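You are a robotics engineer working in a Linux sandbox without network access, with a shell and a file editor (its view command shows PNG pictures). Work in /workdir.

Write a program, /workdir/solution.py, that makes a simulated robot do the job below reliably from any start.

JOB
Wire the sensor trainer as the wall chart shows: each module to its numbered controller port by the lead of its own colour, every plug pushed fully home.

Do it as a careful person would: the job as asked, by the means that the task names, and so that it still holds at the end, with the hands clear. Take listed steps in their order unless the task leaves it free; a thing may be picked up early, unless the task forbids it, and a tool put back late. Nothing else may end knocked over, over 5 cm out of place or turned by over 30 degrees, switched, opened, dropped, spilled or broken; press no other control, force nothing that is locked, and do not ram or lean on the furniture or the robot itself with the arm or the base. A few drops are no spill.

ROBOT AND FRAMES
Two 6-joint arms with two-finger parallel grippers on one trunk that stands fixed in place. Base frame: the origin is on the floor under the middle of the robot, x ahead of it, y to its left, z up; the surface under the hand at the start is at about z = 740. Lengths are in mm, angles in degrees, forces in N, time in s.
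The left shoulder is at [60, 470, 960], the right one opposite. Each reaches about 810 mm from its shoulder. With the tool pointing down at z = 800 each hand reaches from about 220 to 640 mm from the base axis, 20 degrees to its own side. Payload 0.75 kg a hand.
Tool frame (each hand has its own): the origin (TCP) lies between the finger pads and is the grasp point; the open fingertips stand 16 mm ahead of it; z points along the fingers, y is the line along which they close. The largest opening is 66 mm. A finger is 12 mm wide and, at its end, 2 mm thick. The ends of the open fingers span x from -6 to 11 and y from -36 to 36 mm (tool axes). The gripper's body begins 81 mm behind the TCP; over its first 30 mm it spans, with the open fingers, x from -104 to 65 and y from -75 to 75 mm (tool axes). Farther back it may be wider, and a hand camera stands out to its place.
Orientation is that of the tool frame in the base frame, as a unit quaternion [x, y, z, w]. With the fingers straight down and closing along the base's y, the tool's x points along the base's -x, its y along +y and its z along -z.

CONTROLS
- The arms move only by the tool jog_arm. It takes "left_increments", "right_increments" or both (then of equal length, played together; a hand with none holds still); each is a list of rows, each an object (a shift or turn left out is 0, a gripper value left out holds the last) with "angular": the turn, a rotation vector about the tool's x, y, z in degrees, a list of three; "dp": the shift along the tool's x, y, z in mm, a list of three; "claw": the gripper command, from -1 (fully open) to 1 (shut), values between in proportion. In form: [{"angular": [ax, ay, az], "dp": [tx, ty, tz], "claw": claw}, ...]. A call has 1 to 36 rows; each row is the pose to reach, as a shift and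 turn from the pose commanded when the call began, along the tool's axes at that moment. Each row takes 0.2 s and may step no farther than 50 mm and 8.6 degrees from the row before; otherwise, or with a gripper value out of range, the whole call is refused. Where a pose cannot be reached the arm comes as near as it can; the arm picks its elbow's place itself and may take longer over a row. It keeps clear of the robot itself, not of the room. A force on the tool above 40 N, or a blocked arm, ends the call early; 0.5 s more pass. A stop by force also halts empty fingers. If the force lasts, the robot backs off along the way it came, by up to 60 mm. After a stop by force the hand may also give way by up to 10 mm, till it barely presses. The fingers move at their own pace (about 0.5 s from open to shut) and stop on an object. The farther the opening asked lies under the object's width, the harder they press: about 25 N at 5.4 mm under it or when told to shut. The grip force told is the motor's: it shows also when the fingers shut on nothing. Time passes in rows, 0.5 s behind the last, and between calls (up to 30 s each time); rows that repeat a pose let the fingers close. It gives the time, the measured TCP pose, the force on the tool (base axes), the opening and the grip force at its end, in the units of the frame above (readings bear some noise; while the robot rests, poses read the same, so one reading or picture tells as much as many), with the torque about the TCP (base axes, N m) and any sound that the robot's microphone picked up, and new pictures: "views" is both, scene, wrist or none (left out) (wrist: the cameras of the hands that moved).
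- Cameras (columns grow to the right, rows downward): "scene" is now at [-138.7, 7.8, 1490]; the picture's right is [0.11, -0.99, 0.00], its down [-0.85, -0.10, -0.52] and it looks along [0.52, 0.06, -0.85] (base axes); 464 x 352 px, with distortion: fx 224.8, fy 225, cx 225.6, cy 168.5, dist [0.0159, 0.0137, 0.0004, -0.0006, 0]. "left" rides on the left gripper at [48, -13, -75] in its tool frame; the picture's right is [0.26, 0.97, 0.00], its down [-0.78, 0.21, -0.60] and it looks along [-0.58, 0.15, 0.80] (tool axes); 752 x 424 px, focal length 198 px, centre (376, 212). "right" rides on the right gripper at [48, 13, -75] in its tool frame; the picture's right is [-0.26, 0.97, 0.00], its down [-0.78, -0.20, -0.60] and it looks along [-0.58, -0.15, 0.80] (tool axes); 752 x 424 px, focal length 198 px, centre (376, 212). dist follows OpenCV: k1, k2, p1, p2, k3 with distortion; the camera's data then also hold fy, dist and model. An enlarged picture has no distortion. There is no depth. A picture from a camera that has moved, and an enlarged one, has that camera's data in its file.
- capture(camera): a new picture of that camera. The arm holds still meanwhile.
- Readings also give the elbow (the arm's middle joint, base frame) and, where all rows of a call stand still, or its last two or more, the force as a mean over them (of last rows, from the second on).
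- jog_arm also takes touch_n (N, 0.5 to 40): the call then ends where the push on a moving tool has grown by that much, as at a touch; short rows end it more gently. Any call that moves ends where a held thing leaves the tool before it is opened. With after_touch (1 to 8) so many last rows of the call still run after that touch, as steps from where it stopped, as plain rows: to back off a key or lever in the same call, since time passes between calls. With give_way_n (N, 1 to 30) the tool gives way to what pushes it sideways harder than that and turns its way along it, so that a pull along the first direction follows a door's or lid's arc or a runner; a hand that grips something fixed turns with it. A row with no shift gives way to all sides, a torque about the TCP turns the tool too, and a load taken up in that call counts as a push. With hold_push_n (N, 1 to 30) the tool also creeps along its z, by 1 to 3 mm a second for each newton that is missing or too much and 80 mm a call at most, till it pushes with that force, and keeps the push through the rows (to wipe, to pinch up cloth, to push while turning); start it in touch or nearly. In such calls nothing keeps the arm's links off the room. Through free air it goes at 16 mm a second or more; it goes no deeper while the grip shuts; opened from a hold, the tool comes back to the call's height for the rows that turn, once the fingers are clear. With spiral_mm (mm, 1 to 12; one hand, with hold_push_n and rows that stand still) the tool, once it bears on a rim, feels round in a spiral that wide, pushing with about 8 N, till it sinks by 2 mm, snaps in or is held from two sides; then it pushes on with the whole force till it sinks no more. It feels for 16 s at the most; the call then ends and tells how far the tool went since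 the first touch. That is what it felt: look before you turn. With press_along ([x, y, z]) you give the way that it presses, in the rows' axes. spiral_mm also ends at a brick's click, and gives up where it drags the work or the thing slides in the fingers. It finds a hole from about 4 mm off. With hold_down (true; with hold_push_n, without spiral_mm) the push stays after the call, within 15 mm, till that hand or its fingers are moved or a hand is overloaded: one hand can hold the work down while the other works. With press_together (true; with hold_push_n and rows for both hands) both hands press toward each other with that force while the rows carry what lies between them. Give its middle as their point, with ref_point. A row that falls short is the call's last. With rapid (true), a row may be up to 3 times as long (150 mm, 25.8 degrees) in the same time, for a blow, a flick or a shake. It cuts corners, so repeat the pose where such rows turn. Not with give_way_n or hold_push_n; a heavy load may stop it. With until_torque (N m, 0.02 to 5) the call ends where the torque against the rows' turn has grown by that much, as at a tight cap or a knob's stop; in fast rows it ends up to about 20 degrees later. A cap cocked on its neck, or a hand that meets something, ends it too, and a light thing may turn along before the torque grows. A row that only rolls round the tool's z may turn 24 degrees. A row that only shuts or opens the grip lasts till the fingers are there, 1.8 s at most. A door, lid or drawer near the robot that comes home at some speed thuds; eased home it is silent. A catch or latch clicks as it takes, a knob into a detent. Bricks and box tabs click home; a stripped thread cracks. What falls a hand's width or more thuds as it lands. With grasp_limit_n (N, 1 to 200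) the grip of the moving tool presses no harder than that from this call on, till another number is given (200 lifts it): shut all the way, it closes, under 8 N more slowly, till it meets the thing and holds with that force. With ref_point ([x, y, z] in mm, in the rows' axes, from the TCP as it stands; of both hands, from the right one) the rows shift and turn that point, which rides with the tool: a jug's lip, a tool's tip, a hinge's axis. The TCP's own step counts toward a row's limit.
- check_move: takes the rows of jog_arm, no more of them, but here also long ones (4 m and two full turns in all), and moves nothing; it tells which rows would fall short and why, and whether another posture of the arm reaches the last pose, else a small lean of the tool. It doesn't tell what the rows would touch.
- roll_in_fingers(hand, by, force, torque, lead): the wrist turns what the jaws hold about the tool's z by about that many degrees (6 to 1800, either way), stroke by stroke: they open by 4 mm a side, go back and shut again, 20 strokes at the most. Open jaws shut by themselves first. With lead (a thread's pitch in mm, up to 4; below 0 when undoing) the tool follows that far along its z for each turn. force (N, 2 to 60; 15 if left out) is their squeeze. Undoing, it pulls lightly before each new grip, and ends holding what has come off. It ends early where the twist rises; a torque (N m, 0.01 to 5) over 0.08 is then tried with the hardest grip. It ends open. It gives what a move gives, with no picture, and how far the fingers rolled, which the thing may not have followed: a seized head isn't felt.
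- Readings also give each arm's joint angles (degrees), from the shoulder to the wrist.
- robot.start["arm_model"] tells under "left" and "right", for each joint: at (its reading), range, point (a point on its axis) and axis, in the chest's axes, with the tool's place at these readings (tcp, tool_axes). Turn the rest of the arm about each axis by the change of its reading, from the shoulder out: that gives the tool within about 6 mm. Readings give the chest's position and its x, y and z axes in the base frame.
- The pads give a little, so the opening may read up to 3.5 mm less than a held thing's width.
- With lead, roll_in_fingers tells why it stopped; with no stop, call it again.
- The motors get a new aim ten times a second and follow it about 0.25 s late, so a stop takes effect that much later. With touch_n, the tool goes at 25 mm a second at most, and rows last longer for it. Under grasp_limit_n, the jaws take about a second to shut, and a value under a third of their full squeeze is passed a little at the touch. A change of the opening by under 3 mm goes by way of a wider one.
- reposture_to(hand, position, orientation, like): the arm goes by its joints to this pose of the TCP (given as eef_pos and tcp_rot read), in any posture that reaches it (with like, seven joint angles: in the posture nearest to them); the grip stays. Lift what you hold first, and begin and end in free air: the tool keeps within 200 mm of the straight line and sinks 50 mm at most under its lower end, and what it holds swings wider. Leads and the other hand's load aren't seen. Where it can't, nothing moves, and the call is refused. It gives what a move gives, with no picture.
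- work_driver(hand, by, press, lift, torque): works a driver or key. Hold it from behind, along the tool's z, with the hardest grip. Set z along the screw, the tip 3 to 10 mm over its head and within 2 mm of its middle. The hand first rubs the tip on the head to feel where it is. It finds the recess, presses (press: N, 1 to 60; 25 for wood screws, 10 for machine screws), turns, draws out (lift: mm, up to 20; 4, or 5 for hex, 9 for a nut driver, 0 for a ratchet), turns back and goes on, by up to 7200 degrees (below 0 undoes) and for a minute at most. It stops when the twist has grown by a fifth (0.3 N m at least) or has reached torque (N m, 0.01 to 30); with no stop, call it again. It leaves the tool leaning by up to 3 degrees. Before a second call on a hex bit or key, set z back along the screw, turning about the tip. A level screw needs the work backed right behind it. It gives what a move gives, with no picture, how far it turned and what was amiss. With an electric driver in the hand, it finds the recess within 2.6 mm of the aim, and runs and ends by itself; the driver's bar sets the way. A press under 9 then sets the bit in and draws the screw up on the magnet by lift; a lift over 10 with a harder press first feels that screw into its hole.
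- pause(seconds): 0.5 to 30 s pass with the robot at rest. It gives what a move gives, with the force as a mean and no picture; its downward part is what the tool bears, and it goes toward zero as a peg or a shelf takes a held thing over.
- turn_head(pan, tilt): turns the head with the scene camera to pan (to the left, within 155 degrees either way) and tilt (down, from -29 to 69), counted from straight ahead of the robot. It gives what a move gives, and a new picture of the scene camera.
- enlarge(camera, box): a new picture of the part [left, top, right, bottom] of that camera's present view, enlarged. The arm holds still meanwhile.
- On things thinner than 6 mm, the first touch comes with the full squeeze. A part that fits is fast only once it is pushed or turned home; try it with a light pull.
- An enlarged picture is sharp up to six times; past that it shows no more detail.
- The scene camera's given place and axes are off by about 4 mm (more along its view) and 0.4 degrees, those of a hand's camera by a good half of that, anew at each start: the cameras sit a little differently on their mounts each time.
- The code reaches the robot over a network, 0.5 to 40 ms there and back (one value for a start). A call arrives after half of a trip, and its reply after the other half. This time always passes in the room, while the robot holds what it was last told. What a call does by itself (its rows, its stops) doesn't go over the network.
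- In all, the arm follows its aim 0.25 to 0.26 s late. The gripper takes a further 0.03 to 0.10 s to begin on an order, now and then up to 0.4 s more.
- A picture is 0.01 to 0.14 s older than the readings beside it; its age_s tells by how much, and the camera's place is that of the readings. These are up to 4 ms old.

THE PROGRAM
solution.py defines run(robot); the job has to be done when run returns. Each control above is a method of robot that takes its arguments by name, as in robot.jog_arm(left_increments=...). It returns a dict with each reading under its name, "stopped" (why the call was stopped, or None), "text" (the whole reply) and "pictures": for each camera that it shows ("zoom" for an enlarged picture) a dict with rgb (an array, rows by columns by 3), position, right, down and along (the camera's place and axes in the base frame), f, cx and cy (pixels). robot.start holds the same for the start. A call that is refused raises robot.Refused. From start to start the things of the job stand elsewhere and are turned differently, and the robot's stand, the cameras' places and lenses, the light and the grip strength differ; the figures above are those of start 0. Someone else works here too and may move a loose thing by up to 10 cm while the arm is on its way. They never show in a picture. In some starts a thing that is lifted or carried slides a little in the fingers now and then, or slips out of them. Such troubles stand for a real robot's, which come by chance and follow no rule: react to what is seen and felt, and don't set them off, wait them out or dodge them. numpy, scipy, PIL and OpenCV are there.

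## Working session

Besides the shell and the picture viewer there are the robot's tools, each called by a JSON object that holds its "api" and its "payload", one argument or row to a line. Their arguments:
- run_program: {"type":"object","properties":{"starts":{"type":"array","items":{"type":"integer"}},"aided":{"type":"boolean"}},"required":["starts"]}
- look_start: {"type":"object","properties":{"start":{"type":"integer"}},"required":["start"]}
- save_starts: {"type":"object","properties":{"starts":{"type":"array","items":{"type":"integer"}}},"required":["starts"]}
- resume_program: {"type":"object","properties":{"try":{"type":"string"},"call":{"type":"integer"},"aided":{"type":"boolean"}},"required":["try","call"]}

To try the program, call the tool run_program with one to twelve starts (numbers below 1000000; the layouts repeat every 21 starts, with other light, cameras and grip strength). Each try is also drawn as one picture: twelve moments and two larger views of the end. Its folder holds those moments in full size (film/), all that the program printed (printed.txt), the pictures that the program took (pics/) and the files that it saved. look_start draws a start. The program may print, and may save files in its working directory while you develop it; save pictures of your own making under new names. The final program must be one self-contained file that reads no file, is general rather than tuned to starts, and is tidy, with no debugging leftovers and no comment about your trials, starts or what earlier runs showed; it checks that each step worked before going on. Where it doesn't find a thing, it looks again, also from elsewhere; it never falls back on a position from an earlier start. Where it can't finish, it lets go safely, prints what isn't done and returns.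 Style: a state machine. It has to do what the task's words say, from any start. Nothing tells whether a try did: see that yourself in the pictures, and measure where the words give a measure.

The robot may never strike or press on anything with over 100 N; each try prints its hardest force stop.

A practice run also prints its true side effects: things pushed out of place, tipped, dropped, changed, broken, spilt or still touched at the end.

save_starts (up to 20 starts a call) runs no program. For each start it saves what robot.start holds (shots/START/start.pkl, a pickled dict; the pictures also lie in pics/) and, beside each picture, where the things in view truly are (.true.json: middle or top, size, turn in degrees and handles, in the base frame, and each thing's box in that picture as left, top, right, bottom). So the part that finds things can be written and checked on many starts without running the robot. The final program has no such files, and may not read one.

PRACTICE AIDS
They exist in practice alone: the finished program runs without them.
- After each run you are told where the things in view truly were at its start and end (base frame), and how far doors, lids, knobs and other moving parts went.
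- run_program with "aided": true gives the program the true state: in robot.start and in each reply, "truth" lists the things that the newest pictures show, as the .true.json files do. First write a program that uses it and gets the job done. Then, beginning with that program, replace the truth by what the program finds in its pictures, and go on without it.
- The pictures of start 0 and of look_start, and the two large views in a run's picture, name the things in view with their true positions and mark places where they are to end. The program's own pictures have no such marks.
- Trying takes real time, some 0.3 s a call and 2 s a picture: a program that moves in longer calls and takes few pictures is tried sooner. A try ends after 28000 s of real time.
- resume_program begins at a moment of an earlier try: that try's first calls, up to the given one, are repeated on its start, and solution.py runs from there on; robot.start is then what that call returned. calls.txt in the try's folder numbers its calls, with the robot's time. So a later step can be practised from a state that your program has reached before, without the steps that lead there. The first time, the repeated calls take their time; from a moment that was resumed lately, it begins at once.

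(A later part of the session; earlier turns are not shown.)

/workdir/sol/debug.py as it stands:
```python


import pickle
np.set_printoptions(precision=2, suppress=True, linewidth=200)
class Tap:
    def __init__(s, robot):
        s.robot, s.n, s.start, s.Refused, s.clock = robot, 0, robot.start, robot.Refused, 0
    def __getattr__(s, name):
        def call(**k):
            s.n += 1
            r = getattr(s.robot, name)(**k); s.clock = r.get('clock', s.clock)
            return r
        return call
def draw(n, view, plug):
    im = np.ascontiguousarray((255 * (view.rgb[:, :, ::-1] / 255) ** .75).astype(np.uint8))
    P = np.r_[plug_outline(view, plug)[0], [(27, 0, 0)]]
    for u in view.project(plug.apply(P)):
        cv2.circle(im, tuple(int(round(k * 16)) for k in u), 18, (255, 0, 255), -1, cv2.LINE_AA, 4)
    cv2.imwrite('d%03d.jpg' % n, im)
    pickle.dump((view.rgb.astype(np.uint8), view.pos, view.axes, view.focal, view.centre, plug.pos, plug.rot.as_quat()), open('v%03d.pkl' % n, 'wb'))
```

View /workdir/tmp/m.png

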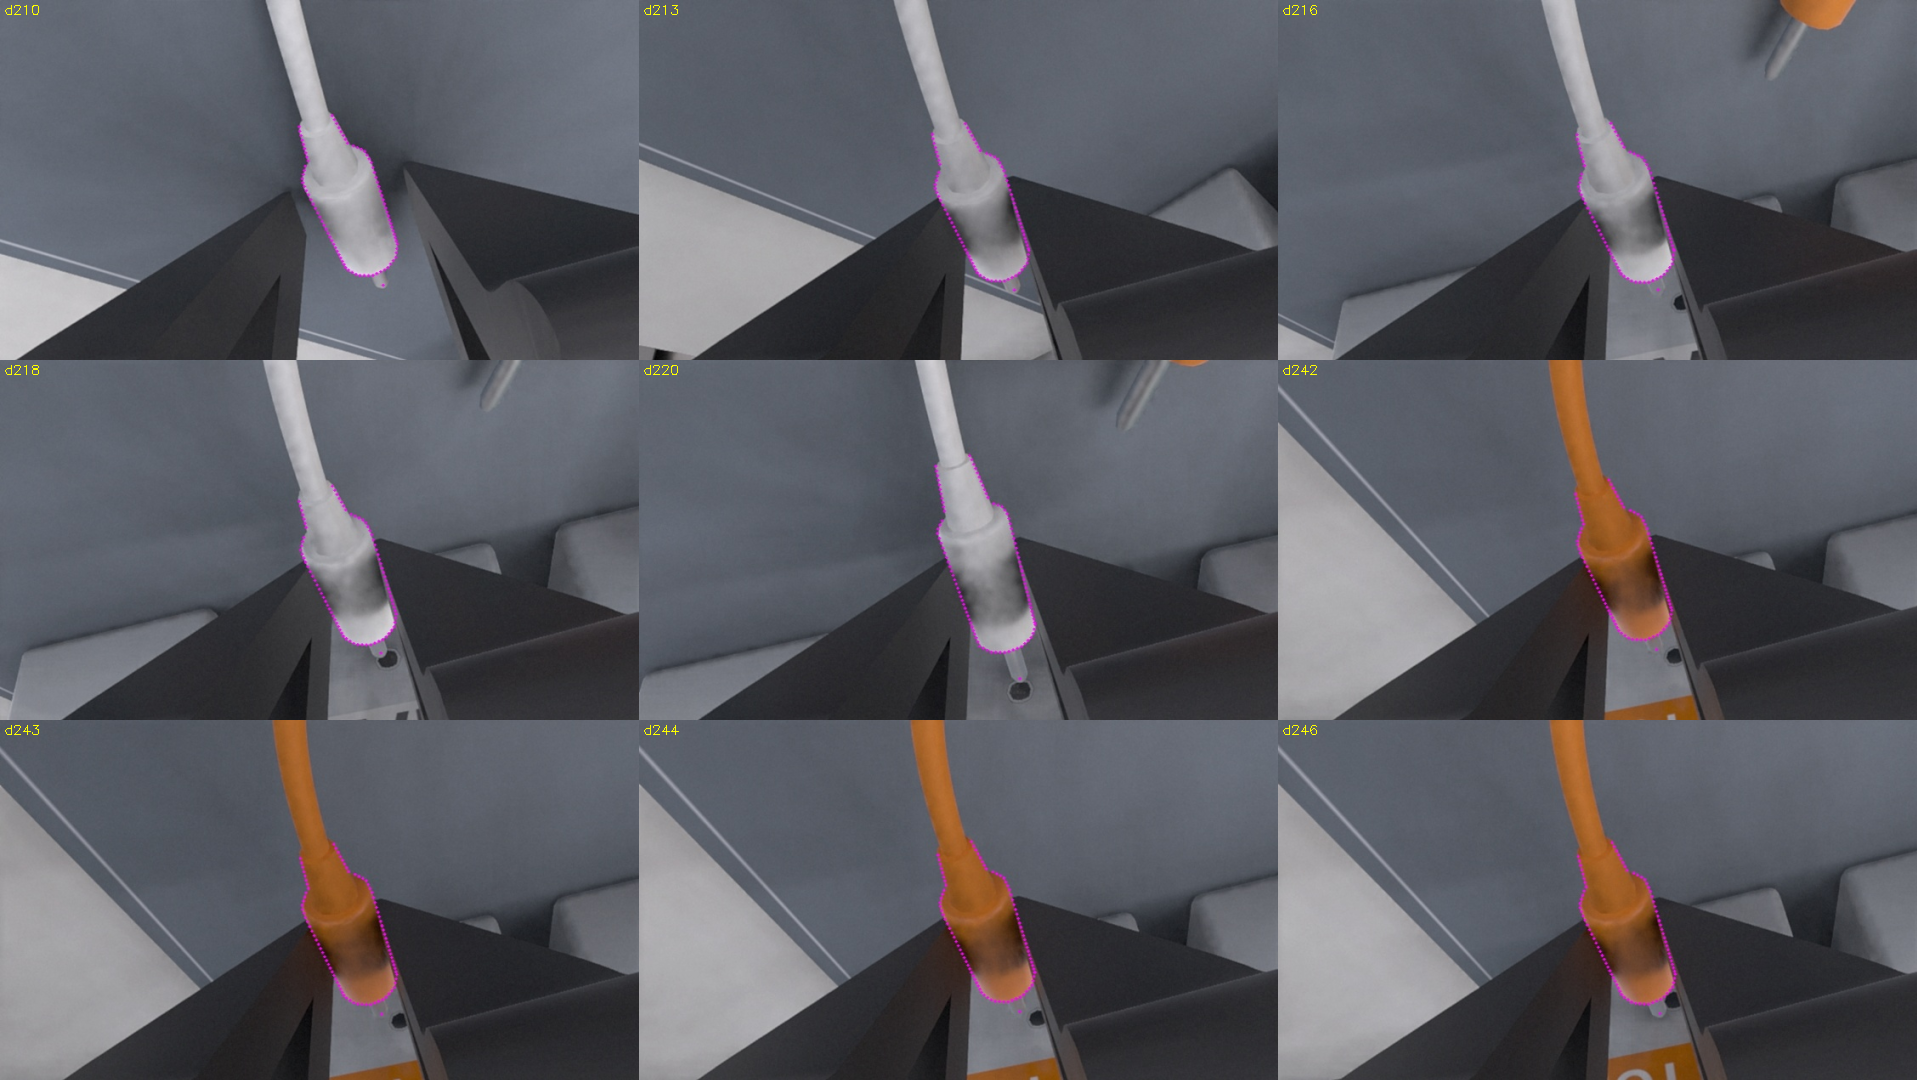

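```bash
cd /workdir && ls && cat build.sh && wc -l sol/* && cat sol/1_geometry.py sol/2_survey.py
```

```text
build.sh
dev
pics
runs
shots
sol
solution.py
start0
tmp
#!/bin/bash
cd /workdir
if [ "$1" = final ]; then cat sol/[1-9]*.py | grep -v '# DBG$' > solution.py
else cat sol/[1-9]*.py sol/debug.py > solution.py; fi
python3 -c "import ast;ast.parse(open('/workdir/solution.py').read())"; wc -l solution.py
  185 sol/1_geometry.py
  103 sol/2_survey.py
  105 sol/3_plugs.py
  105 sol/4_wall.py
  209 sol/5_arm.py
  372 sol/6_machine.py
   20 sol/debug.py
 1099 total
"""Wires the sensor trainer as its wall chart shows.

The head camera finds the trainer, reads the chart and finds the loose plugs. For each plug a hand
then finds its own place from the lettering of the socket wall, picks the plug up, measures how it
lies in the fingers, leads the pin into the socket and pushes till it snaps.

Lengths are in mm, angles in degrees, forces in N. Unless said otherwise, places are in the trainer's
frame: its origin is on the mat in the middle of the socket wall, X runs into the sockets, Y to the
left and Z up.
"""
import itertools
from dataclasses import dataclass
from enum import Enum

import cv2
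import numpy as np
from scipy import ndimage
from scipy.optimize import least_squares, linear_sum_assignment
from scipy.spatial.transform import Rotation

# The trainer.
MAT_HEIGHT = 752.0
MODULE_Y = (320, 245, 170, -170, -245, -320)
PORT_Y = (90, 54, 18, -18, -54, -90)
SOCKET_Z, TOP_Z, WALL_X = 28.0, 56.0, 75.0
HUES = {"red": 0, "orange": 24, "yellow": 48, "green": 138, "blue": 218}
COLOURS = (*HUES, "white")

# A plug, as (place along its axis from the middle of its body, radius).
PLUG_PARTS = {
    "body": ((13, 5.3), (12.3, 6), (-12.3, 6), (-13, 5.3)),
    "boot": ((-13, 4.0), (-23, 2.7)),
    "cable": ((-23, 2.2), (-34, 2.6)),
}
PLUG_RADIUS, PLUG_TIP, PIN_LENGTH = 6.0, 27.0, 14.0

INWARD, LEFTWARD, UP = np.eye(3)


# ---------------------------------------------------------------- geometry

def turn(vector):
    return Rotation.from_rotvec(vector, degrees=True)


def turn_between(start, end):
    return (end * start.inv()).as_rotvec(degrees=True)


def grid(x, y, z):
    """All points with these coordinates; of the three, one is a number and two are ranges."""
    return np.stack(np.meshgrid(x, y, z, indexing="ij"), -1).squeeze().astype(float)


@dataclass
class Pose:
    pos: np.ndarray
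    rot: Rotation

    def __mul__(self, other):
        return Pose(self.apply(other.pos), self.rot * other.rot)

    def apply(self, points):
        return np.asarray(points, float) @ self.rot.as_matrix().T + self.pos

    def inv(self):
        return Pose(-self.rot.inv().apply(self.pos), self.rot.inv())

    def shifted(self, shift):
        return Pose(self.pos + shift, self.rot)

    @property
    def axis(self):
        return self.rot.apply(INWARD)


def correction(values, pivot):
    """The motion given by six values: a turn about the pivot, then a shift."""
    rot = turn(values[:3])
    return Pose(pivot - rot.apply(pivot) + values[3:], rot)


@dataclass
class View:
    """A picture without distortion, with its camera's place and axes."""
    rgb: np.ndarray
    pos: np.ndarray
    axes: np.ndarray
    focal: float
    centre: np.ndarray

    @classmethod
    def of(cls, picture):
        axes = Rotation.from_matrix([picture["right"], picture["down"], picture["along"]]).as_matrix()
        return cls(np.asarray(picture["rgb"], np.float32), np.array(picture["position"], float), axes,
                   picture["f"], np.array([picture["cx"], picture["cy"]]) - 0.5)

    def moved(self, motion):
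        return View(self.rgb, motion.apply(self.pos), motion.rot.apply(self.axes), self.focal, self.centre)

    def project(self, points):
        local = (np.asarray(points, float) - self.pos) @ self.axes.T
        return local[..., :2] / np.maximum(local[..., 2:], 1.0) * self.focal + self.centre

    def scale(self, points):
        """Pixels per mm at these points."""
        return self.focal / np.maximum((np.asarray(points) - self.pos) @ self.axes[2], 1.0)

    def on_wall(self, pixels):
        """Where the rays of these pixels meet the socket wall."""
        rays = (pixels - self.centre) / self.focal @ self.axes[:2] + self.axes[2]
        return self.pos - rays * (self.pos[0] / rays[..., :1])

    def sample(self, points):
        return pick(self.rgb, self.project(points))

    def box(self, points):
        """The box around these points, to ask for an enlargement."""
        pixels = self.project(np.reshape(points, (-1, 3)))
        size = np.array(self.rgb.shape[1::-1])
        low = np.clip(pixels.min(0), 0, size - 24)
        return [int(v) for v in np.r_[low, np.clip(pixels.max(0) + 1, low + 24, size)]]


# ---------------------------------------------------------------- picture helpers

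def pick(image, pixels):
    """The image's values at a two-dimensional array of pixels."""
    pixels = pixels.astype(np.float32)
    return cv2.remap(image, pixels[..., 0], pixels[..., 1], cv2.INTER_LINEAR, borderMode=cv2.BORDER_REPLICATE)


def blur(image, sigma):
    return cv2.GaussianBlur(image, (0, 0), sigma)


def ramp(values, low, high):
    return np.clip((values - low) / (high - low), 0, 1)


def vertex(before, middle, after):
    """The offset of a parabola's top from the middle one of three samples."""
    return 0.5 * (before - after) / np.minimum(before - 2 * middle + after, -1e-6)


def peaks(score, spacing, least, count):
    """Row and column, to a fraction, of the best local maxima."""
    top = (score == ndimage.maximum_filter(score, spacing)) & (score > least)
    found = sorted(np.argwhere(top[1:-1, 1:-1]) + 1, key=lambda at: -score[tuple(at)])[:count]
    return [np.array([r + vertex(*score[r - 1:r + 2, c]), c + vertex(*score[r, c - 1:c + 2])]) for r, c in found]


def falling_edges(image, pixels, normals, reach):
    """Along each normal, the point within reach where the image falls most steeply, and that slope."""
    steps = np.linspace(-reach, reach, int(4 * reach) | 1)
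    step = steps[1] - steps[0]
    slope = -np.gradient(pick(image, pixels[:, None] + normals[:, None] * steps[:, None]), axis=1) / step
    best = np.argmax(slope * (1 - 0.5 * (steps / reach) ** 2), 1).clip(1, len(steps) - 2)
    before, middle, after = (slope[np.arange(len(best)), best + k] for k in (-1, 0, 1))
    offset = steps[best] + step * vertex(before, middle, after).clip(-1, 1)
    return pixels + normals * offset[:, None], middle * (middle >= np.maximum(before, after))


def colour_maps(rgb):
    """For each colour, how surely each pixel has it. White is what is grey and brighter than its surround."""
    hue, saturation, value = cv2.split(cv2.cvtColor(rgb + np.float32(1), cv2.COLOR_RGB2HSV))
    apart = np.array([np.abs((hue - h + 180) % 360 - 180) for h in HUES.values()])
    vivid = ramp(saturation, 0.3, 0.45) * ramp(value, 20, 40) * (apart.min(0) < 35)
    surround = cv2.medianBlur(value.clip(1, 255).astype(np.uint8), 41)
    pale = ramp(value / surround, 1.15, 1.35) * ramp(saturation, 0.33, 0.22)
    amounts = {name: vivid * (apart.argmin(0) == k) * saturation * value for k, name in enumerate(HUES)}
    amounts["white"] = pale * (value - surround)
    return {name: ramp(amount / (ndimage.maximum_filter(amount, 9) + 5), 0.35, 0.55).astype(np.float32)
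            for name, amount in amounts.items()}


def name_colours(patches):
    """Gives six patches the six colours, one each; the patch without any is the white one."""
    shares = [[maps[name].mean() for name in HUES] + [0.03] for maps in map(colour_maps, patches)]
    rows, columns = linear_sum_assignment(shares, maximize=True)
    if np.array(shares)[rows, columns].min() < 0.03:
        return None
    return [COLOURS[k] for k in columns]


# ---------------------------------------------------------------- the trainer and its chart

def find_trainer(view):
    """The trainer's frame in the base frame, to a few mm, from the row of coloured module tops."""
    xs, ys = np.arange(280, 800, 2.5), np.arange(-700, 800, 2.5)
    rgb = view.sample(grid(xs, ys, MAT_HEIGHT + TOP_Z))
    chroma = blur(np.ptp(rgb, axis=2) / (rgb.max(2) + 20), 1)
    window = grid(np.arange(-90, 111, 2.5), np.arange(-380, 381, 2.5), 0)
    best = (0.5, None)
    for yaw in np.arange(-15, 15.1, 1):
        rot = turn(yaw * UP)
        x, y, _ = np.moveaxis(window @ rot.as_matrix(), -1, 0)
        tops = (np.abs(x - 23) < 36) & (np.abs(y[..., None] - MODULE_Y).min(-1) < 30)
        score = cv2.matchTemplate(chroma, blur(tops.astype(np.float32), 1), cv2.TM_CCOEFF_NORMED)
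        for at in peaks(score, 9, best[0], 1):
            place = np.r_[(xs[0], ys[0]) + 2.5 * at - window[0, 0, :2], MAT_HEIGHT]
            best = (score.max(), Pose(place, rot))
    return best[1]


def find_hole(view, near, reach):
    """The middle of an empty socket within reach of a point of the socket wall, or None."""
    per_mm = 5
    span = np.arange(-reach - 5, reach + 5.1, 1 / per_mm)
    points = near + grid(0, span, span)
    bright = blur(view.sample(points).max(2), 0.4 * per_mm)
    angles = np.radians(np.arange(0, 360, 30))
    ring = np.sort([ndimage.shift(bright, 4.2 * per_mm * np.array([np.cos(a), np.sin(a)]), order=1)
                    for a in angles], axis=0)
    core = blur(bright, 0.7 * per_mm)
    for row, column in np.round(peaks((ring[2] - core) / (ring[-3] + 10), 4 * per_mm, 0.2, 1)).astype(int):
        inside = np.linalg.norm(points - points[row, column], axis=2) < 3.2
        weight = np.clip(0.7 * ring[2, row, column] + 0.3 * core[row, column] - bright, 0, None) * inside
        return np.tensordot(weight, points, 2) / weight.sum()
    return None


def fit_to_holes(views):
    """The motion that lays the sockets in these views of the head camera on their known places, or None."""
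    sockets = grid(0, MODULE_Y + PORT_Y, SOCKET_Z)
    seen = []
    for socket in sockets:
        view = view_of(views, socket)
        hole = find_hole(view, socket, 10)
        if hole is not None:
            seen.append((view, view.project(hole), socket))
    if len(seen) < 8:
        return None

    def misfit(values):
        motion = correction(values, np.zeros(3))
        errors = [(view.moved(motion).on_wall(pixel) - socket)[1:] for view, pixel, socket in seen]
        return np.r_[np.ravel(errors) / 0.15, values / (0.4, 0.4, 3, 15, 15, 6)]

    fit = least_squares(misfit, np.zeros(6), loss="soft_l1")
    print('holes', len(seen), fit.x, np.abs(fit.fun[:-6]).max() * .15)  # DBG
    return correction(fit.x, np.zeros(3)) if np.median(np.abs(fit.fun)) < 3 else None


def view_of(views, point):
    """The view that has this point nearest to its middle."""
    return min(views, key=lambda view: np.abs(view.project(point)[0] - view.rgb.shape[1] / 2))


def glyph(bright):
    """The largest bright shape of a patch, scaled to a fixed size."""
    labels, _ = ndimage.label(bright > (np.median(bright) + bright.max()) / 2)
    shape = labels == np.argmax(np.bincount(labels.ravel())[1:]) + 1
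    cut = cv2.resize(bright[ndimage.find_objects(shape.astype(int))[0]], (20, 28), interpolation=cv2.INTER_AREA)
    return blur(cut, 1).ravel()


def read_chart(chart_view, views):
    """For each colour the Y of its port: the chart's numbers are matched with those on the controller."""
    rgb = chart_view.sample(grid(WALL_X, np.arange(350, -350, -0.5), np.arange(420, 60, -0.5))).swapaxes(0, 1)
    bright = np.ascontiguousarray(rgb.max(2))
    dark = ndimage.grey_opening(bright, (1, 50)) < 0.5 * np.median(bright)
    labels, _ = ndimage.label(ndimage.binary_opening(dark, np.ones((42, 60))))
    fields = [(rows, columns) for rows, columns in ndimage.find_objects(labels)
              if rows.stop - rows.start < 80 and 80 < columns.stop - columns.start < 135]
    if len(fields) != len(PORT_Y):
        return None
    colours = name_colours([np.ascontiguousarray(rgb[rows, :columns.start]) for rows, columns in fields])
    asked = [glyph(bright[field][3:-3, 15:-15]) for field in fields]
    printed = []
    for y in PORT_Y:
        patch = grid(np.arange(34, 1.5, -0.5), np.arange(y + 16, y - 16, -0.5), TOP_Z)
        printed.append(glyph(view_of(views, patch[0, 0]).sample(patch).max(2)))
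    likeness = np.corrcoef(asked, printed)[:len(fields), len(fields):]
    rows, ports = linear_sum_assignment(likeness, maximize=True)
    print('chart', colours, ports + 1, likeness[rows, ports], np.sort(likeness, 1)[:, -2])  # DBG
    if colours is None or likeness[rows, ports].min() < 0.6:
        return None
    return {colour: PORT_Y[port] for colour, port in zip(colours, ports)}


def read_modules(views):
    """For each colour the Y of its module."""
    tops = [grid(np.arange(3, 55), np.arange(y - 26, y + 26), TOP_Z) for y in MODULE_Y]
    colours = name_colours([view_of(views, top[0, 26]).sample(top) for top in tops])
    return colours and dict(zip(colours, MODULE_Y))
```

```bash
cd /workdir && cat sol/3_plugs.py sol/4_wall.py
```

```text
# ---------------------------------------------------------------- plugs

def lying(x, y, yaw):
    return Pose(np.array([x, y, PLUG_RADIUS]), turn(yaw * UP))


def yaw_of(pose):
    return np.degrees(np.arctan2(pose.axis[1], pose.axis[0]))


def find_plugs(view, xs, ys):
    """The plugs that lie on the mat within these ranges, as (colour, pose), the clearest first."""
    xs, ys = np.arange(xs[0] - 45, xs[1] + 45), np.arange(ys[0] - 45, ys[1] + 45)
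    maps = colour_maps(view.sample(grid(xs, ys, PLUG_RADIUS)))
    stencil = ((grid(np.arange(-12, 13, 3), (-4.5, -3, 0, 3, 4.5), 0), 1.0),
               (grid(np.arange(-12, 13, 3), (-12, -10, 10, 12), 0), -1.0),
               (grid(np.arange(21, 34, 3), (-3, -1, 1, 3), 0), -0.4),
               (grid(np.arange(-36, -15, 3), (-1, 1), 0), 0.3))
    points = np.concatenate([part.reshape(-1, 3) for part, _ in stencil])
    weights = np.concatenate([np.full(part.size // 3, 3 * weight / part.size) for part, weight in stencil])
    yaws, shifts = np.arange(-180, 180, 6), grid(np.arange(-9, 10, 1.5), np.arange(-9, 10, 1.5), 0).reshape(-1, 3)
    turned = np.array([turn(yaw * UP).apply(points) for yaw in yaws])
    trials = (turned[:, None] + shifts[:, None]).reshape(-1, len(points), 3)[..., :2]
    found = []
    for colour, share in maps.items():
        share = blur(share, 0.8)
        for at in peaks(blur(share[44:-44, 44:-44], 3.5), 15, 0.62, 8):
            score = pick(share, (trials + at + 44)[..., ::-1]) @ weights
            good = np.maximum(score - score.max() + 0.04, 0).reshape(len(yaws), -1)
            place = at + 44 + (xs[0], ys[0]) + good.sum(0) @ shifts[:, :2] / good.sum()
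            yaw = np.angle(good.sum(1) @ np.exp(1j * np.radians(yaws)), deg=True)
            found.append((score.max(), colour, lying(*place, yaw)))
    plugs = []
    for score, colour, pose in sorted(found, key=lambda entry: -entry[0]):
        if score > 0.75 and all(np.linalg.norm(pose.pos - other.pos) > 20 or colour != name for name, other in plugs):
            plugs.append((colour, pose))
            SCORES.append(round(float(score), 2))  # DBG
    return plugs


SCORES = []  # DBG
def plug_outline(view, pose):
    """Points, in the plug's own frame, on the outline that it shows, and their outward normals in the picture."""
    angles = np.radians(np.arange(0, 360, 30))
    hulls = {}
    for name, profile in PLUG_PARTS.items():
        corners = np.array([(x, r * np.cos(a), r * np.sin(a)) for x, r in profile for a in angles])
        pixels = view.project(pose.apply(corners)).astype(np.float32)
        order = cv2.convexHull(pixels, returnPoints=False)[:, 0]
        hulls[name] = corners[order], pixels[order]
    per_mm = view.scale(pose.pos)
    points, normals = [], []
    for name in ("body", "boot"):
        corners, pixels = hulls[name]
        sides = np.roll(pixels, -1, 0) - pixels
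        lengths = np.linalg.norm(sides, axis=1) + 1e-9
        run = np.r_[0, np.cumsum(lengths)]
        for along in np.arange(0, run[-1], 0.8 * per_mm):
            k = min(np.searchsorted(run, along, "right"), len(sides)) - 1
            share = (along - run[k]) / lengths[k]
            pixel = pixels[k] + share * sides[k]
            if all(cv2.pointPolygonTest(hull, (float(pixel[0]), float(pixel[1])), True) < -0.4 * per_mm
                   for other, (_, hull) in hulls.items() if other != name):
                normal = sides[k, ::-1] * (1, -1) / lengths[k]
                normals.append(normal * np.sign((pixel - pixels.mean(0)) @ normal))
                points.append(corners[k] + share * (corners[(k + 1) % len(sides)] - corners[k]))
    return np.array(points), np.array(normals)


TINTS = {"red": (1, -0.6, -0.4), "yellow": (0.4, 0.6, -1), "blue": (-0.8, -0.2, 1),
         "green": (-0.6, 1, -0.4), "orange": (1, -0.1, -0.9), "white": (0.5, 0.3, 0)}


def fit_plug(view, colour, guess, spread):
    """Lays a plug's outline on the picture, near the guess.

    The spread tells how far it may be off: turns about the frame's axes, then shifts along them.
    Returns the pose and the share of the outline that meets an edge.
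    """
    image = blur(view.rgb @ np.float32(TINTS[colour]), 1.0)
    per_mm = view.scale(guess.pos)

    def posed(values):
        return correction(values, guess.pos) * guess

    def refine(values, spin, reaches):
        for reach in reaches:
            points, normals = plug_outline(view, posed(values) * Pose(np.zeros(3), turn(spin * INWARD)))
            points = turn(spin * INWARD).apply(points)
            edges, slope = falling_edges(image, view.project(posed(values).apply(points)), normals, reach * per_mm)
            sharp = slope > max(1.0, 0.15 * np.percentile(slope, 75))

            def misses(trial):
                return ((view.project(posed(trial).apply(points)) - edges) * normals).sum(1)[sharp] / per_mm

            values = least_squares(lambda trial: np.r_[misses(trial) / (0.12 * reach), trial / spread],
                                   values, loss="cauchy", max_nfev=30).x
        off = np.abs(misses(values))
        return np.maximum(1 - (off / 0.3) ** 2, 0).sum() / len(sharp), values

    _, rough = refine(np.zeros(6), 0, (4, 3, 1.5))
    share, values = max((refine(rough, spin, (1, 0.6)) for spin in (0, 10, 20)), key=lambda entry: entry[0])
    return posed(values), share


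# ---------------------------------------------------------------- finding a camera's place

class Wall:
    """The lettering and the sockets of the socket wall, kept as landmarks."""
    PER_MM = 2

    def __init__(self, views):
        fields = [(y + side, 45.5, 10, 8) for y in MODULE_Y for side in (-17, 0, 17)]
        fields += [(y, SOCKET_Z, 7, 7) for y in MODULE_Y]
        fields += [(y, z, 10, 8) for y in PORT_Y for z in (SOCKET_Z, 45)]
        self.marks = []
        for y, z, width, height in fields:
            middle = np.array([0, y, z], float)
            self.marks.append((middle, width, height, self.patch(view_of(views, middle), middle, width, height)))

    def patch(self, view, middle, width, height):
        ys, zs = (np.arange(-half, half + 0.01, 1 / self.PER_MM) for half in (width, height))
        return blur(view.sample(middle + grid(0, ys, zs)), 0.6 * self.PER_MM)

    def sightings(self, view, reach, count):
        """The marks that look as if they were within reach of their places, and their pixels."""
        marks, pixels = [], []
        for middle, width, height, pattern in self.marks:
            if not 0.6 < view.scale(middle) < 5 or abs(middle[1] - view.pos[1]) > 2 * np.hypot(*view.pos[::2]):
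                continue
            around = self.patch(view, middle, width + reach, height + reach)
            score = cv2.matchTemplate(around, pattern, cv2.TM_CCOEFF_NORMED)
            for at in peaks(score, 4 * self.PER_MM, 0.62 if count > 1 else 0.75, count):
                pixel = view.project(middle + np.r_[0, at / self.PER_MM - reach])
                if (pixel > 8).all() and (pixel < np.array(view.rgb.shape[1::-1]) - 8).all():
                    marks.append(middle)
                    pixels.append(pixel)
        return np.reshape(marks, (-1, 3)), np.reshape(pixels, (-1, 2))

    def locate(self, view, pivot, spread):
        """The correction (see there) that the view's place needs, or None if too few marks agree."""
        def misses(values, marks, pixels):
            return (view.moved(correction(values, pivot)).on_wall(pixels) - marks)[:, 1:]

        def solve(values, marks, pixels, noise):
            return least_squares(lambda trial: np.r_[misses(trial, marks, pixels).ravel() / noise, trial / spread],
                                 values, loss="soft_l1").x

        values = np.zeros(6)
        marks, pixels = self.sightings(view, int(3 * spread[4] + 4), 3)
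        errors = misses(values, marks, pixels)
        slopes = np.stack([misses(0.01 * step, marks, pixels) - errors for step in np.diag(spread)], -1) / 0.01
        agreed = largest_agreement(marks, errors, slopes)
        marks, pixels = marks[agreed], pixels[agreed]
        for noise, reach in ((1.0, 5), (0.4, 3), (0.25, 0)):
            if len(marks) < 3:
                return None
            values = solve(values, marks, pixels, noise)
            if reach:
                marks, pixels = self.sightings(view.moved(correction(values, pivot)), reach, 1)
        off = np.linalg.norm(misses(values, marks, pixels), axis=1)
        print('   locate', len(agreed), len(off), (off < 1).sum(), 'med %.2f' % np.median(off), values)  # DBG
        return values if (off < 1).sum() >= 4 else None


def largest_agreement(marks, errors, slopes):
    """Of sightings with these errors, which change by these slopes, the most that one correction explains."""
    best = (0, [])
    for pair in itertools.combinations(range(len(marks)), 2):
        chosen = list(pair)
        if abs(marks[pair[0], 1] - marks[pair[1], 1]) < 15:
            continue
        for tolerance in (4, 2.5):
            system = slopes[chosen].reshape(-1, 6)
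            values = -np.linalg.solve(system.T @ system + np.eye(6), system.T @ errors[chosen].ravel())
            left = np.linalg.norm(errors + slopes @ values, axis=1)
            chosen = np.flatnonzero(left < tolerance)
        merit = (8 - left[chosen] ** 2).sum() - values @ values
        if merit > best[0]:
            best = (merit, chosen)
    return best[1]


# The outline of the left hand's open fingers as its camera sees them, in the tool frame.
FINGER_EDGES = np.array([
    [(9.2, 35.9, 14), (13.2, 44.9, -6)], [(6, 32.9, 16), (-1, 33.1, 16)], [(-1.5, 33, 13), (-6.7, 33, -12)],
    [(9, -35.9, 14), (12.9, -44.9, -6)], [(6, -31.9, 16), (-1, -32.1, 16)], [(-4, -33, 13), (-6.1, -33, -12)]])


def fit_mount(view, mirror):
    """How far a hand's camera truly sits from its given place, from its open fingers; and how sure that is."""
    ends = FINGER_EDGES * (1, mirror, 1)
    points = np.concatenate([np.linspace(*edge, 12) for edge in ends])
    along = np.repeat(view.project(ends[:, 1]) - view.project(ends[:, 0]), 12, 0)
    normals = along[:, ::-1] * (1, -1) / np.linalg.norm(along, axis=1)[:, None]
    inside = view.project(np.outer(np.sign(points[:, 1]), (0, 36, 0)) + (4, 0, 2))
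    normals *= np.sign(((view.project(points) - inside) * normals).sum(1))[:, None]
    bright = np.log(blur(view.rgb.max(2), 0.8) + 10)
    shifts = grid(np.arange(-9, 9.1, 0.75), np.arange(-9, 9.1, 0.75), np.arange(-14, 15, 2)).reshape(-1, 3) @ view.axes
    pixels = view.project(points - shifts[:, None])
    contrast = np.minimum(pick(bright, pixels + 2 * normals) - pick(bright, pixels - 2 * normals), 0.5)
    shift = shifts[contrast.sum(1).argmax()]
    for reach in (4, 2):
        edges, slope = falling_edges(-blur(view.rgb.max(2), 0.6), view.project(points - shift), normals, reach)
        fit = least_squares(lambda trial: ((view.project(points - trial) - edges) * normals).sum(1) * (slope > 3),
                            shift, loss="cauchy", f_scale=0.3)
        shift = fit.x
    return shift, np.mean((slope > 3) & (np.abs(fit.fun) < 0.7))
```

```bash
cd /workdir && cat sol/5_arm.py sol/debug.py dev/off.py
```

```text
# ---------------------------------------------------------------- the arms

JOINTS = [0, 1, 3, 4, 5, 6]
ELBOW, WRIST = 2, 4
STIFFNESS = np.array([1.1, 3.0, 4.2, 0.6, 1.5, 0.25])  # N m per degree
WIDEST = 66.0


def tool_rotation(tilt, roll=0.0):
    """Fingers down, their tips swung ahead by the tilt, and all rolled about the way ahead."""
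    return turn(roll * INWARD) * turn((180 - tilt) * LEFTWARD)


class Chain:
    """An arm's joints: the tool's pose in the base frame for given angles, and the reverse."""

    def __init__(self, model, chest):
        self.rest = np.array(model["at"])[JOINTS]
        self.limits = np.array(model["range"])[JOINTS]
        self.points = chest.apply(np.array(model["point"])[JOINTS])
        axes = chest.rot.apply(np.array(model["axis"])[JOINTS])
        self.axes = axes / np.linalg.norm(axes, axis=1)[:, None]
        self.tool = chest * Pose(np.array(model["tcp"]), Rotation.from_matrix(np.transpose(model["tool_axes"])))

    def forward(self, angles):
        """The tool's pose, and its shift and turn per degree of each joint."""
        rot, shift, axes, points = np.eye(3), np.zeros(3), [], []
        for axis, point, angle in zip(self.axes, self.points, np.radians(angles - self.rest)):
            axes.append(rot @ axis)
            points.append(rot @ point + shift)
            joint = cv2.Rodrigues(axis * angle)[0]
            shift, rot = shift + rot @ (point - joint @ point), rot @ joint
        tool = Pose(shift, Rotation.from_matrix(rot)) * self.tool
        return tool, np.c_[np.radians(np.cross(axes, tool.pos - points)), axes].T

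    def solve(self, pose, angles):
        for _ in range(40):
            tool, rates = self.forward(angles)
            error = np.r_[pose.pos - tool.pos, turn_between(tool.rot, pose.rot)]
            if np.abs(error).max() < 1e-3:
                break
            step = np.linalg.solve(rates.T @ rates + 1e-4 * np.eye(6), rates.T @ error)
            angles = np.clip(angles + step * min(1, 15 / np.abs(step).max()), *self.limits.T)
        return angles


class Arm:
    """One arm with its camera. It takes and gives true poses in the trainer's frame.

    The readings are off by what the camera last measured, and the soft joints stop short of their
    commands by their sag and half their friction; both are allowed for here.
    """

    def __init__(self, robot, side):
        start = robot.start
        self.robot, self.side, self.mirror = robot, side, 1 if side == "left" else -1
        chest = Pose(np.array(start["chest position"]), Rotation.from_matrix(np.transpose(start["chest axes"])))
        self.chain = Chain(start["arm_model"][side], chest)
        self.note(start)
        self.camera = View.of(start["pictures"][side]).moved(self.reading.inv())
        self.mount = np.zeros(3)
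        self.trainer = Pose(np.zeros(3), Rotation.identity())
        self.fix_turn, self.fix_shift, self.located = Rotation.identity(), np.zeros(3), False
        self.sag, self.ways = np.zeros(6), np.zeros(6)
        self.command, self.parked, self.heard = self.reading, False, ""

    def note(self, reply):
        self.reading = Pose(np.array(reply[self.side + "_eef_pos"]), Rotation.from_quat(reply[self.side + "_tcp_rot"]))
        self.angles = self.chain.solve(self.reading, np.array(reply[self.side + "_joint angles"])[JOINTS])
        self.gap = reply[self.side + "_finger_gap"]
        self.force = np.array(reply[self.side + '_contact_force'])  # DBG

    @property
    def pose(self):
        read = self.trainer.inv() * self.reading
        return Pose(read.pos + self.fix_shift, self.fix_turn * read.rot)

    def angles_for(self, pose, near):
        return self.chain.solve(self.trainer * Pose(pose.pos - self.fix_shift, self.fix_turn.inv() * pose.rot), near)

    def strain(self, pose):
        """How awkward a pose is: out of reach, or with the elbow or the wrist nearly straight."""
        angles = self.angles_for(pose, self.chain.rest)
        miss = np.linalg.norm((self.trainer.inv() * self.chain.forward(angles)[0]).pos + self.fix_shift - pose.pos)
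        return 100 * miss + (max(0, 45 - angles[ELBOW]) / 8) ** 2 + (max(0, 20 - angles[WRIST]) / 4) ** 2

    def lag(self, angles, ways):
        """By how much the commands must lead joints that arrive at these angles, turning these ways."""
        reach = np.linalg.norm((self.chain.forward(angles)[0].pos - self.chain.points[1])[:2])
        friction = np.array([0.25, 0.0031 * reach, 0.9, 0.25, 0.3, 0.15])
        return np.array([0, 0.55 - 0.0034 * reach, -0.4, 0, 0, 0]) + self.sag + ways * friction / 2

    def send(self, poses, gap=None):
        """Plays commanded poses of the base frame. False if the robot stopped them."""
        self.parked = False
        for first in range(0, len(poses), 36):
            rows = []
            for pose in poses[first:first + 36]:
                step = self.command.inv() * pose
                rows.append({"dp": step.pos.tolist(), "angular": step.rot.as_rotvec(degrees=True).tolist()})
                if gap is not None:
                    rows[-1]["claw"] = 1 - 2 * gap / WIDEST
            reply = self.robot.jog_arm(**{self.side + "_increments": rows})
            self.note(reply)
            self.heard += str(reply.get("heard") or "")
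            self.command = self.reading if reply["stopped"] else pose
            if reply.get('heard') or reply['stopped']: print('   heard', reply.get('heard'), 'stopped', reply['stopped'])  # DBG
            if reply["stopped"]:
                return False
        return True

    def drive(self, commands, gap=None):
        """Plays commanded joint angles, with rows put in between where a step would be too long."""
        poses = []
        for angles in commands:
            poses += line(poses[-1] if poses else self.command, self.chain.forward(angles)[0], 48, 8)
        return self.send(poses, gap)

    def route(self, stops, step):
        """The commands for straight lines through these poses, and the angles at their end."""
        commands, angles = [], self.angles
        for start, end in zip((self.pose, *stops), stops):
            for pose in line(start, end, step, 6):
                before, angles = angles, self.angles_for(pose, angles)
                self.ways = np.where(np.abs(angles - before) > 0.08, np.sign(angles - before), self.ways)
                commands.append(angles + self.lag(angles, self.ways))
        return commands, angles

    def move(self, *stops, step=35, gap=None):
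        ok = self.drive(self.route(stops, step)[0], gap)
        self.report('move', stops[-1])  # DBG
        return ok

    def settle(self, *stops, heading, gap=None, free=True):
        """Moves to the last pose exactly: over the heading's length, each joint turns one way only."""
        commands, before = self.route((*stops[:-1], stops[-1].shifted(-heading)), 35)
        goal = self.angles_for(stops[-1], before)
        self.ways = np.sign(goal - before)
        commands.append(before + self.lag(before, -self.ways))
        count = max(3, int(np.linalg.norm(heading) / 7))
        commands += list(np.linspace(before, goal, count + 1)[[*range(1, count + 1), count]] + self.lag(goal, self.ways))
        arrived = self.drive(commands, gap)
        if arrived and free:
            self.sag = np.clip(self.sag + 0.5 * (goal - self.angles), -0.8, 0.8)
        self.report('settle', stops[-1], goal - self.angles)  # DBG
        return arrived

    def press(self, pose, force, point):
        """Commands as far beyond a pose as makes a point of the tool push with this force there."""
        angles = self.angles_for(pose, self.angles)
        tool, rates = self.chain.forward(angles)
        force = (self.trainer.rot * self.fix_turn.inv()).apply(force)
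        torques = rates.T @ np.r_[np.degrees(force), np.cross(tool.rot.apply(point), force)] / 1000
        command = self.chain.forward(angles + self.lag(angles, self.ways) + torques / STIFFNESS)[0]
        poses = line(self.command, command, 5, 2)
        ok = self.send(poses + poses[-1:])
        self.report('press', pose)  # DBG
        return ok

    def relax(self):
        """Commands the pose that the arm has, so that it pushes no more."""
        return self.drive([self.angles + self.lag(self.angles, np.zeros(6))] * 2)

    def grip(self, gap):
        return self.send([self.command] * 3, gap)

    def park(self):
        """Up and out to the side, where the arm hides nothing from the head camera."""
        if not self.parked:
            home = Pose(np.array([300.0, 470 * self.mirror, 1060]), tool_rotation(0))
            self.note(self.robot.reposture_to(hand=self.side, position=home.pos.tolist(),
                                              orientation=home.rot.as_quat().tolist()))
            self.command, self.parked = home, True

    def look(self, points=None):
        """The hand camera's picture; with points, the part around them enlarged."""
        if points is None:
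            picture = self.robot.capture(camera=self.side)["pictures"][self.side]
        else:
            box = self.camera.moved(self.pose * Pose(self.mount, Rotation.identity())).box(points)
            picture = self.robot.enlarge(camera=self.side, box=box)["pictures"]["zoom"]
        view = View.of(picture)
        rot = Rotation.from_matrix(view.axes.T @ self.camera.axes)
        self.reading = Pose(view.pos - rot.apply(self.camera.pos), rot)
        return view.moved(self.pose * Pose(self.mount, Rotation.identity()) * self.reading.inv())

    def locate(self, wall):
        """Measures the hand's true pose against the socket wall."""
        view = self.look()
        for doubt in (1.5, 3.5) if self.located else (3.5,):
            values = wall.locate(view, self.pose.pos, doubt * np.array([1, 1, 1, 2.8, 2.8, 2.8]))
            if values is not None:
                self.fix_turn, self.fix_shift = turn(values[:3]) * self.fix_turn, self.fix_shift + values[3:]
                self.located = True
                print('   fix', self.side, self.fix_turn.as_rotvec(degrees=True), self.fix_shift)  # DBG
                return True
        return False

    def report(self, what, goal, *more):  # DBG
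        print('  ', self.robot.n, what, self.side, self.pose.pos, 'err', self.pose.pos - goal.pos, turn_between(goal.rot, self.pose.rot), 'F', self.force, 'gap', self.gap, *more)  # DBG


def line(start, end, step, turn_step):
    """Poses along a straight line, without the first, no farther apart than the steps."""
    shift, spin = end.pos - start.pos, turn_between(start.rot, end.rot)
    count = int(max(1, np.ceil(np.linalg.norm(shift) / step), np.ceil(np.linalg.norm(spin) / turn_step)))
    return [Pose(start.pos + share * shift, turn(share * spin) * start.rot) for share in np.arange(1, count + 1) / count]




import pickle
np.set_printoptions(precision=2, suppress=True, linewidth=200)
class Tap:
    def __init__(s, robot):
        s.robot, s.n, s.start, s.Refused, s.clock = robot, 0, robot.start, robot.Refused, 0
    def __getattr__(s, name):
        def call(**k):
            s.n += 1
            r = getattr(s.robot, name)(**k); s.clock = r.get('clock', s.clock)
            return r
        return call
def draw(n, view, plug):
    im = np.ascontiguousarray((255 * (view.rgb[:, :, ::-1] / 255) ** .75).astype(np.uint8))
    P = np.r_[plug_outline(view, plug)[0], [(27, 0, 0)]]
    for u in view.project(plug.apply(P)):
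        cv2.circle(im, tuple(int(round(k * 16)) for k in u), 18, (255, 0, 255), -1, cv2.LINE_AA, 4)
    cv2.imwrite('d%03d.jpg' % n, im)
    pickle.dump((view.rgb.astype(np.uint8), view.pos, view.axes, view.focal, view.centre, plug.pos, plug.rot.as_quat()), open('v%03d.pkl' % n, 'wb'))
import sys,json,pickle,glob,time
for f in sorted(glob.glob('/workdir/sol/[1-9]*.py')): exec(compile(open(f).read(),f,'exec'))
np.set_printoptions(precision=2,suppress=True,linewidth=170)
def load(f):
    d=json.load(open(f+'.json')); d['rgb']=cv2.imread(f+'.png')[:,:,::-1].copy(); return View.of(d)
def show(ims,cols=1,name='m'):
    ims=[np.clip(i if i.ndim==3 else np.dstack([i]*3),0,255).astype(np.uint8)[:,:,::-1] for i in ims]
    H=max(i.shape[0] for i in ims)+2; W=max(i.shape[1] for i in ims)+2; rows=-(-len(ims)//cols)
    m=np.zeros((rows*H,cols*W,3),np.uint8)
    for k,i in enumerate(ims): m[k//cols*H:k//cols*H+i.shape[0],k%cols*W:k%cols*W+i.shape[1]]=i
    cv2.imwrite(f'/workdir/tmp/{name}.png',m)
```

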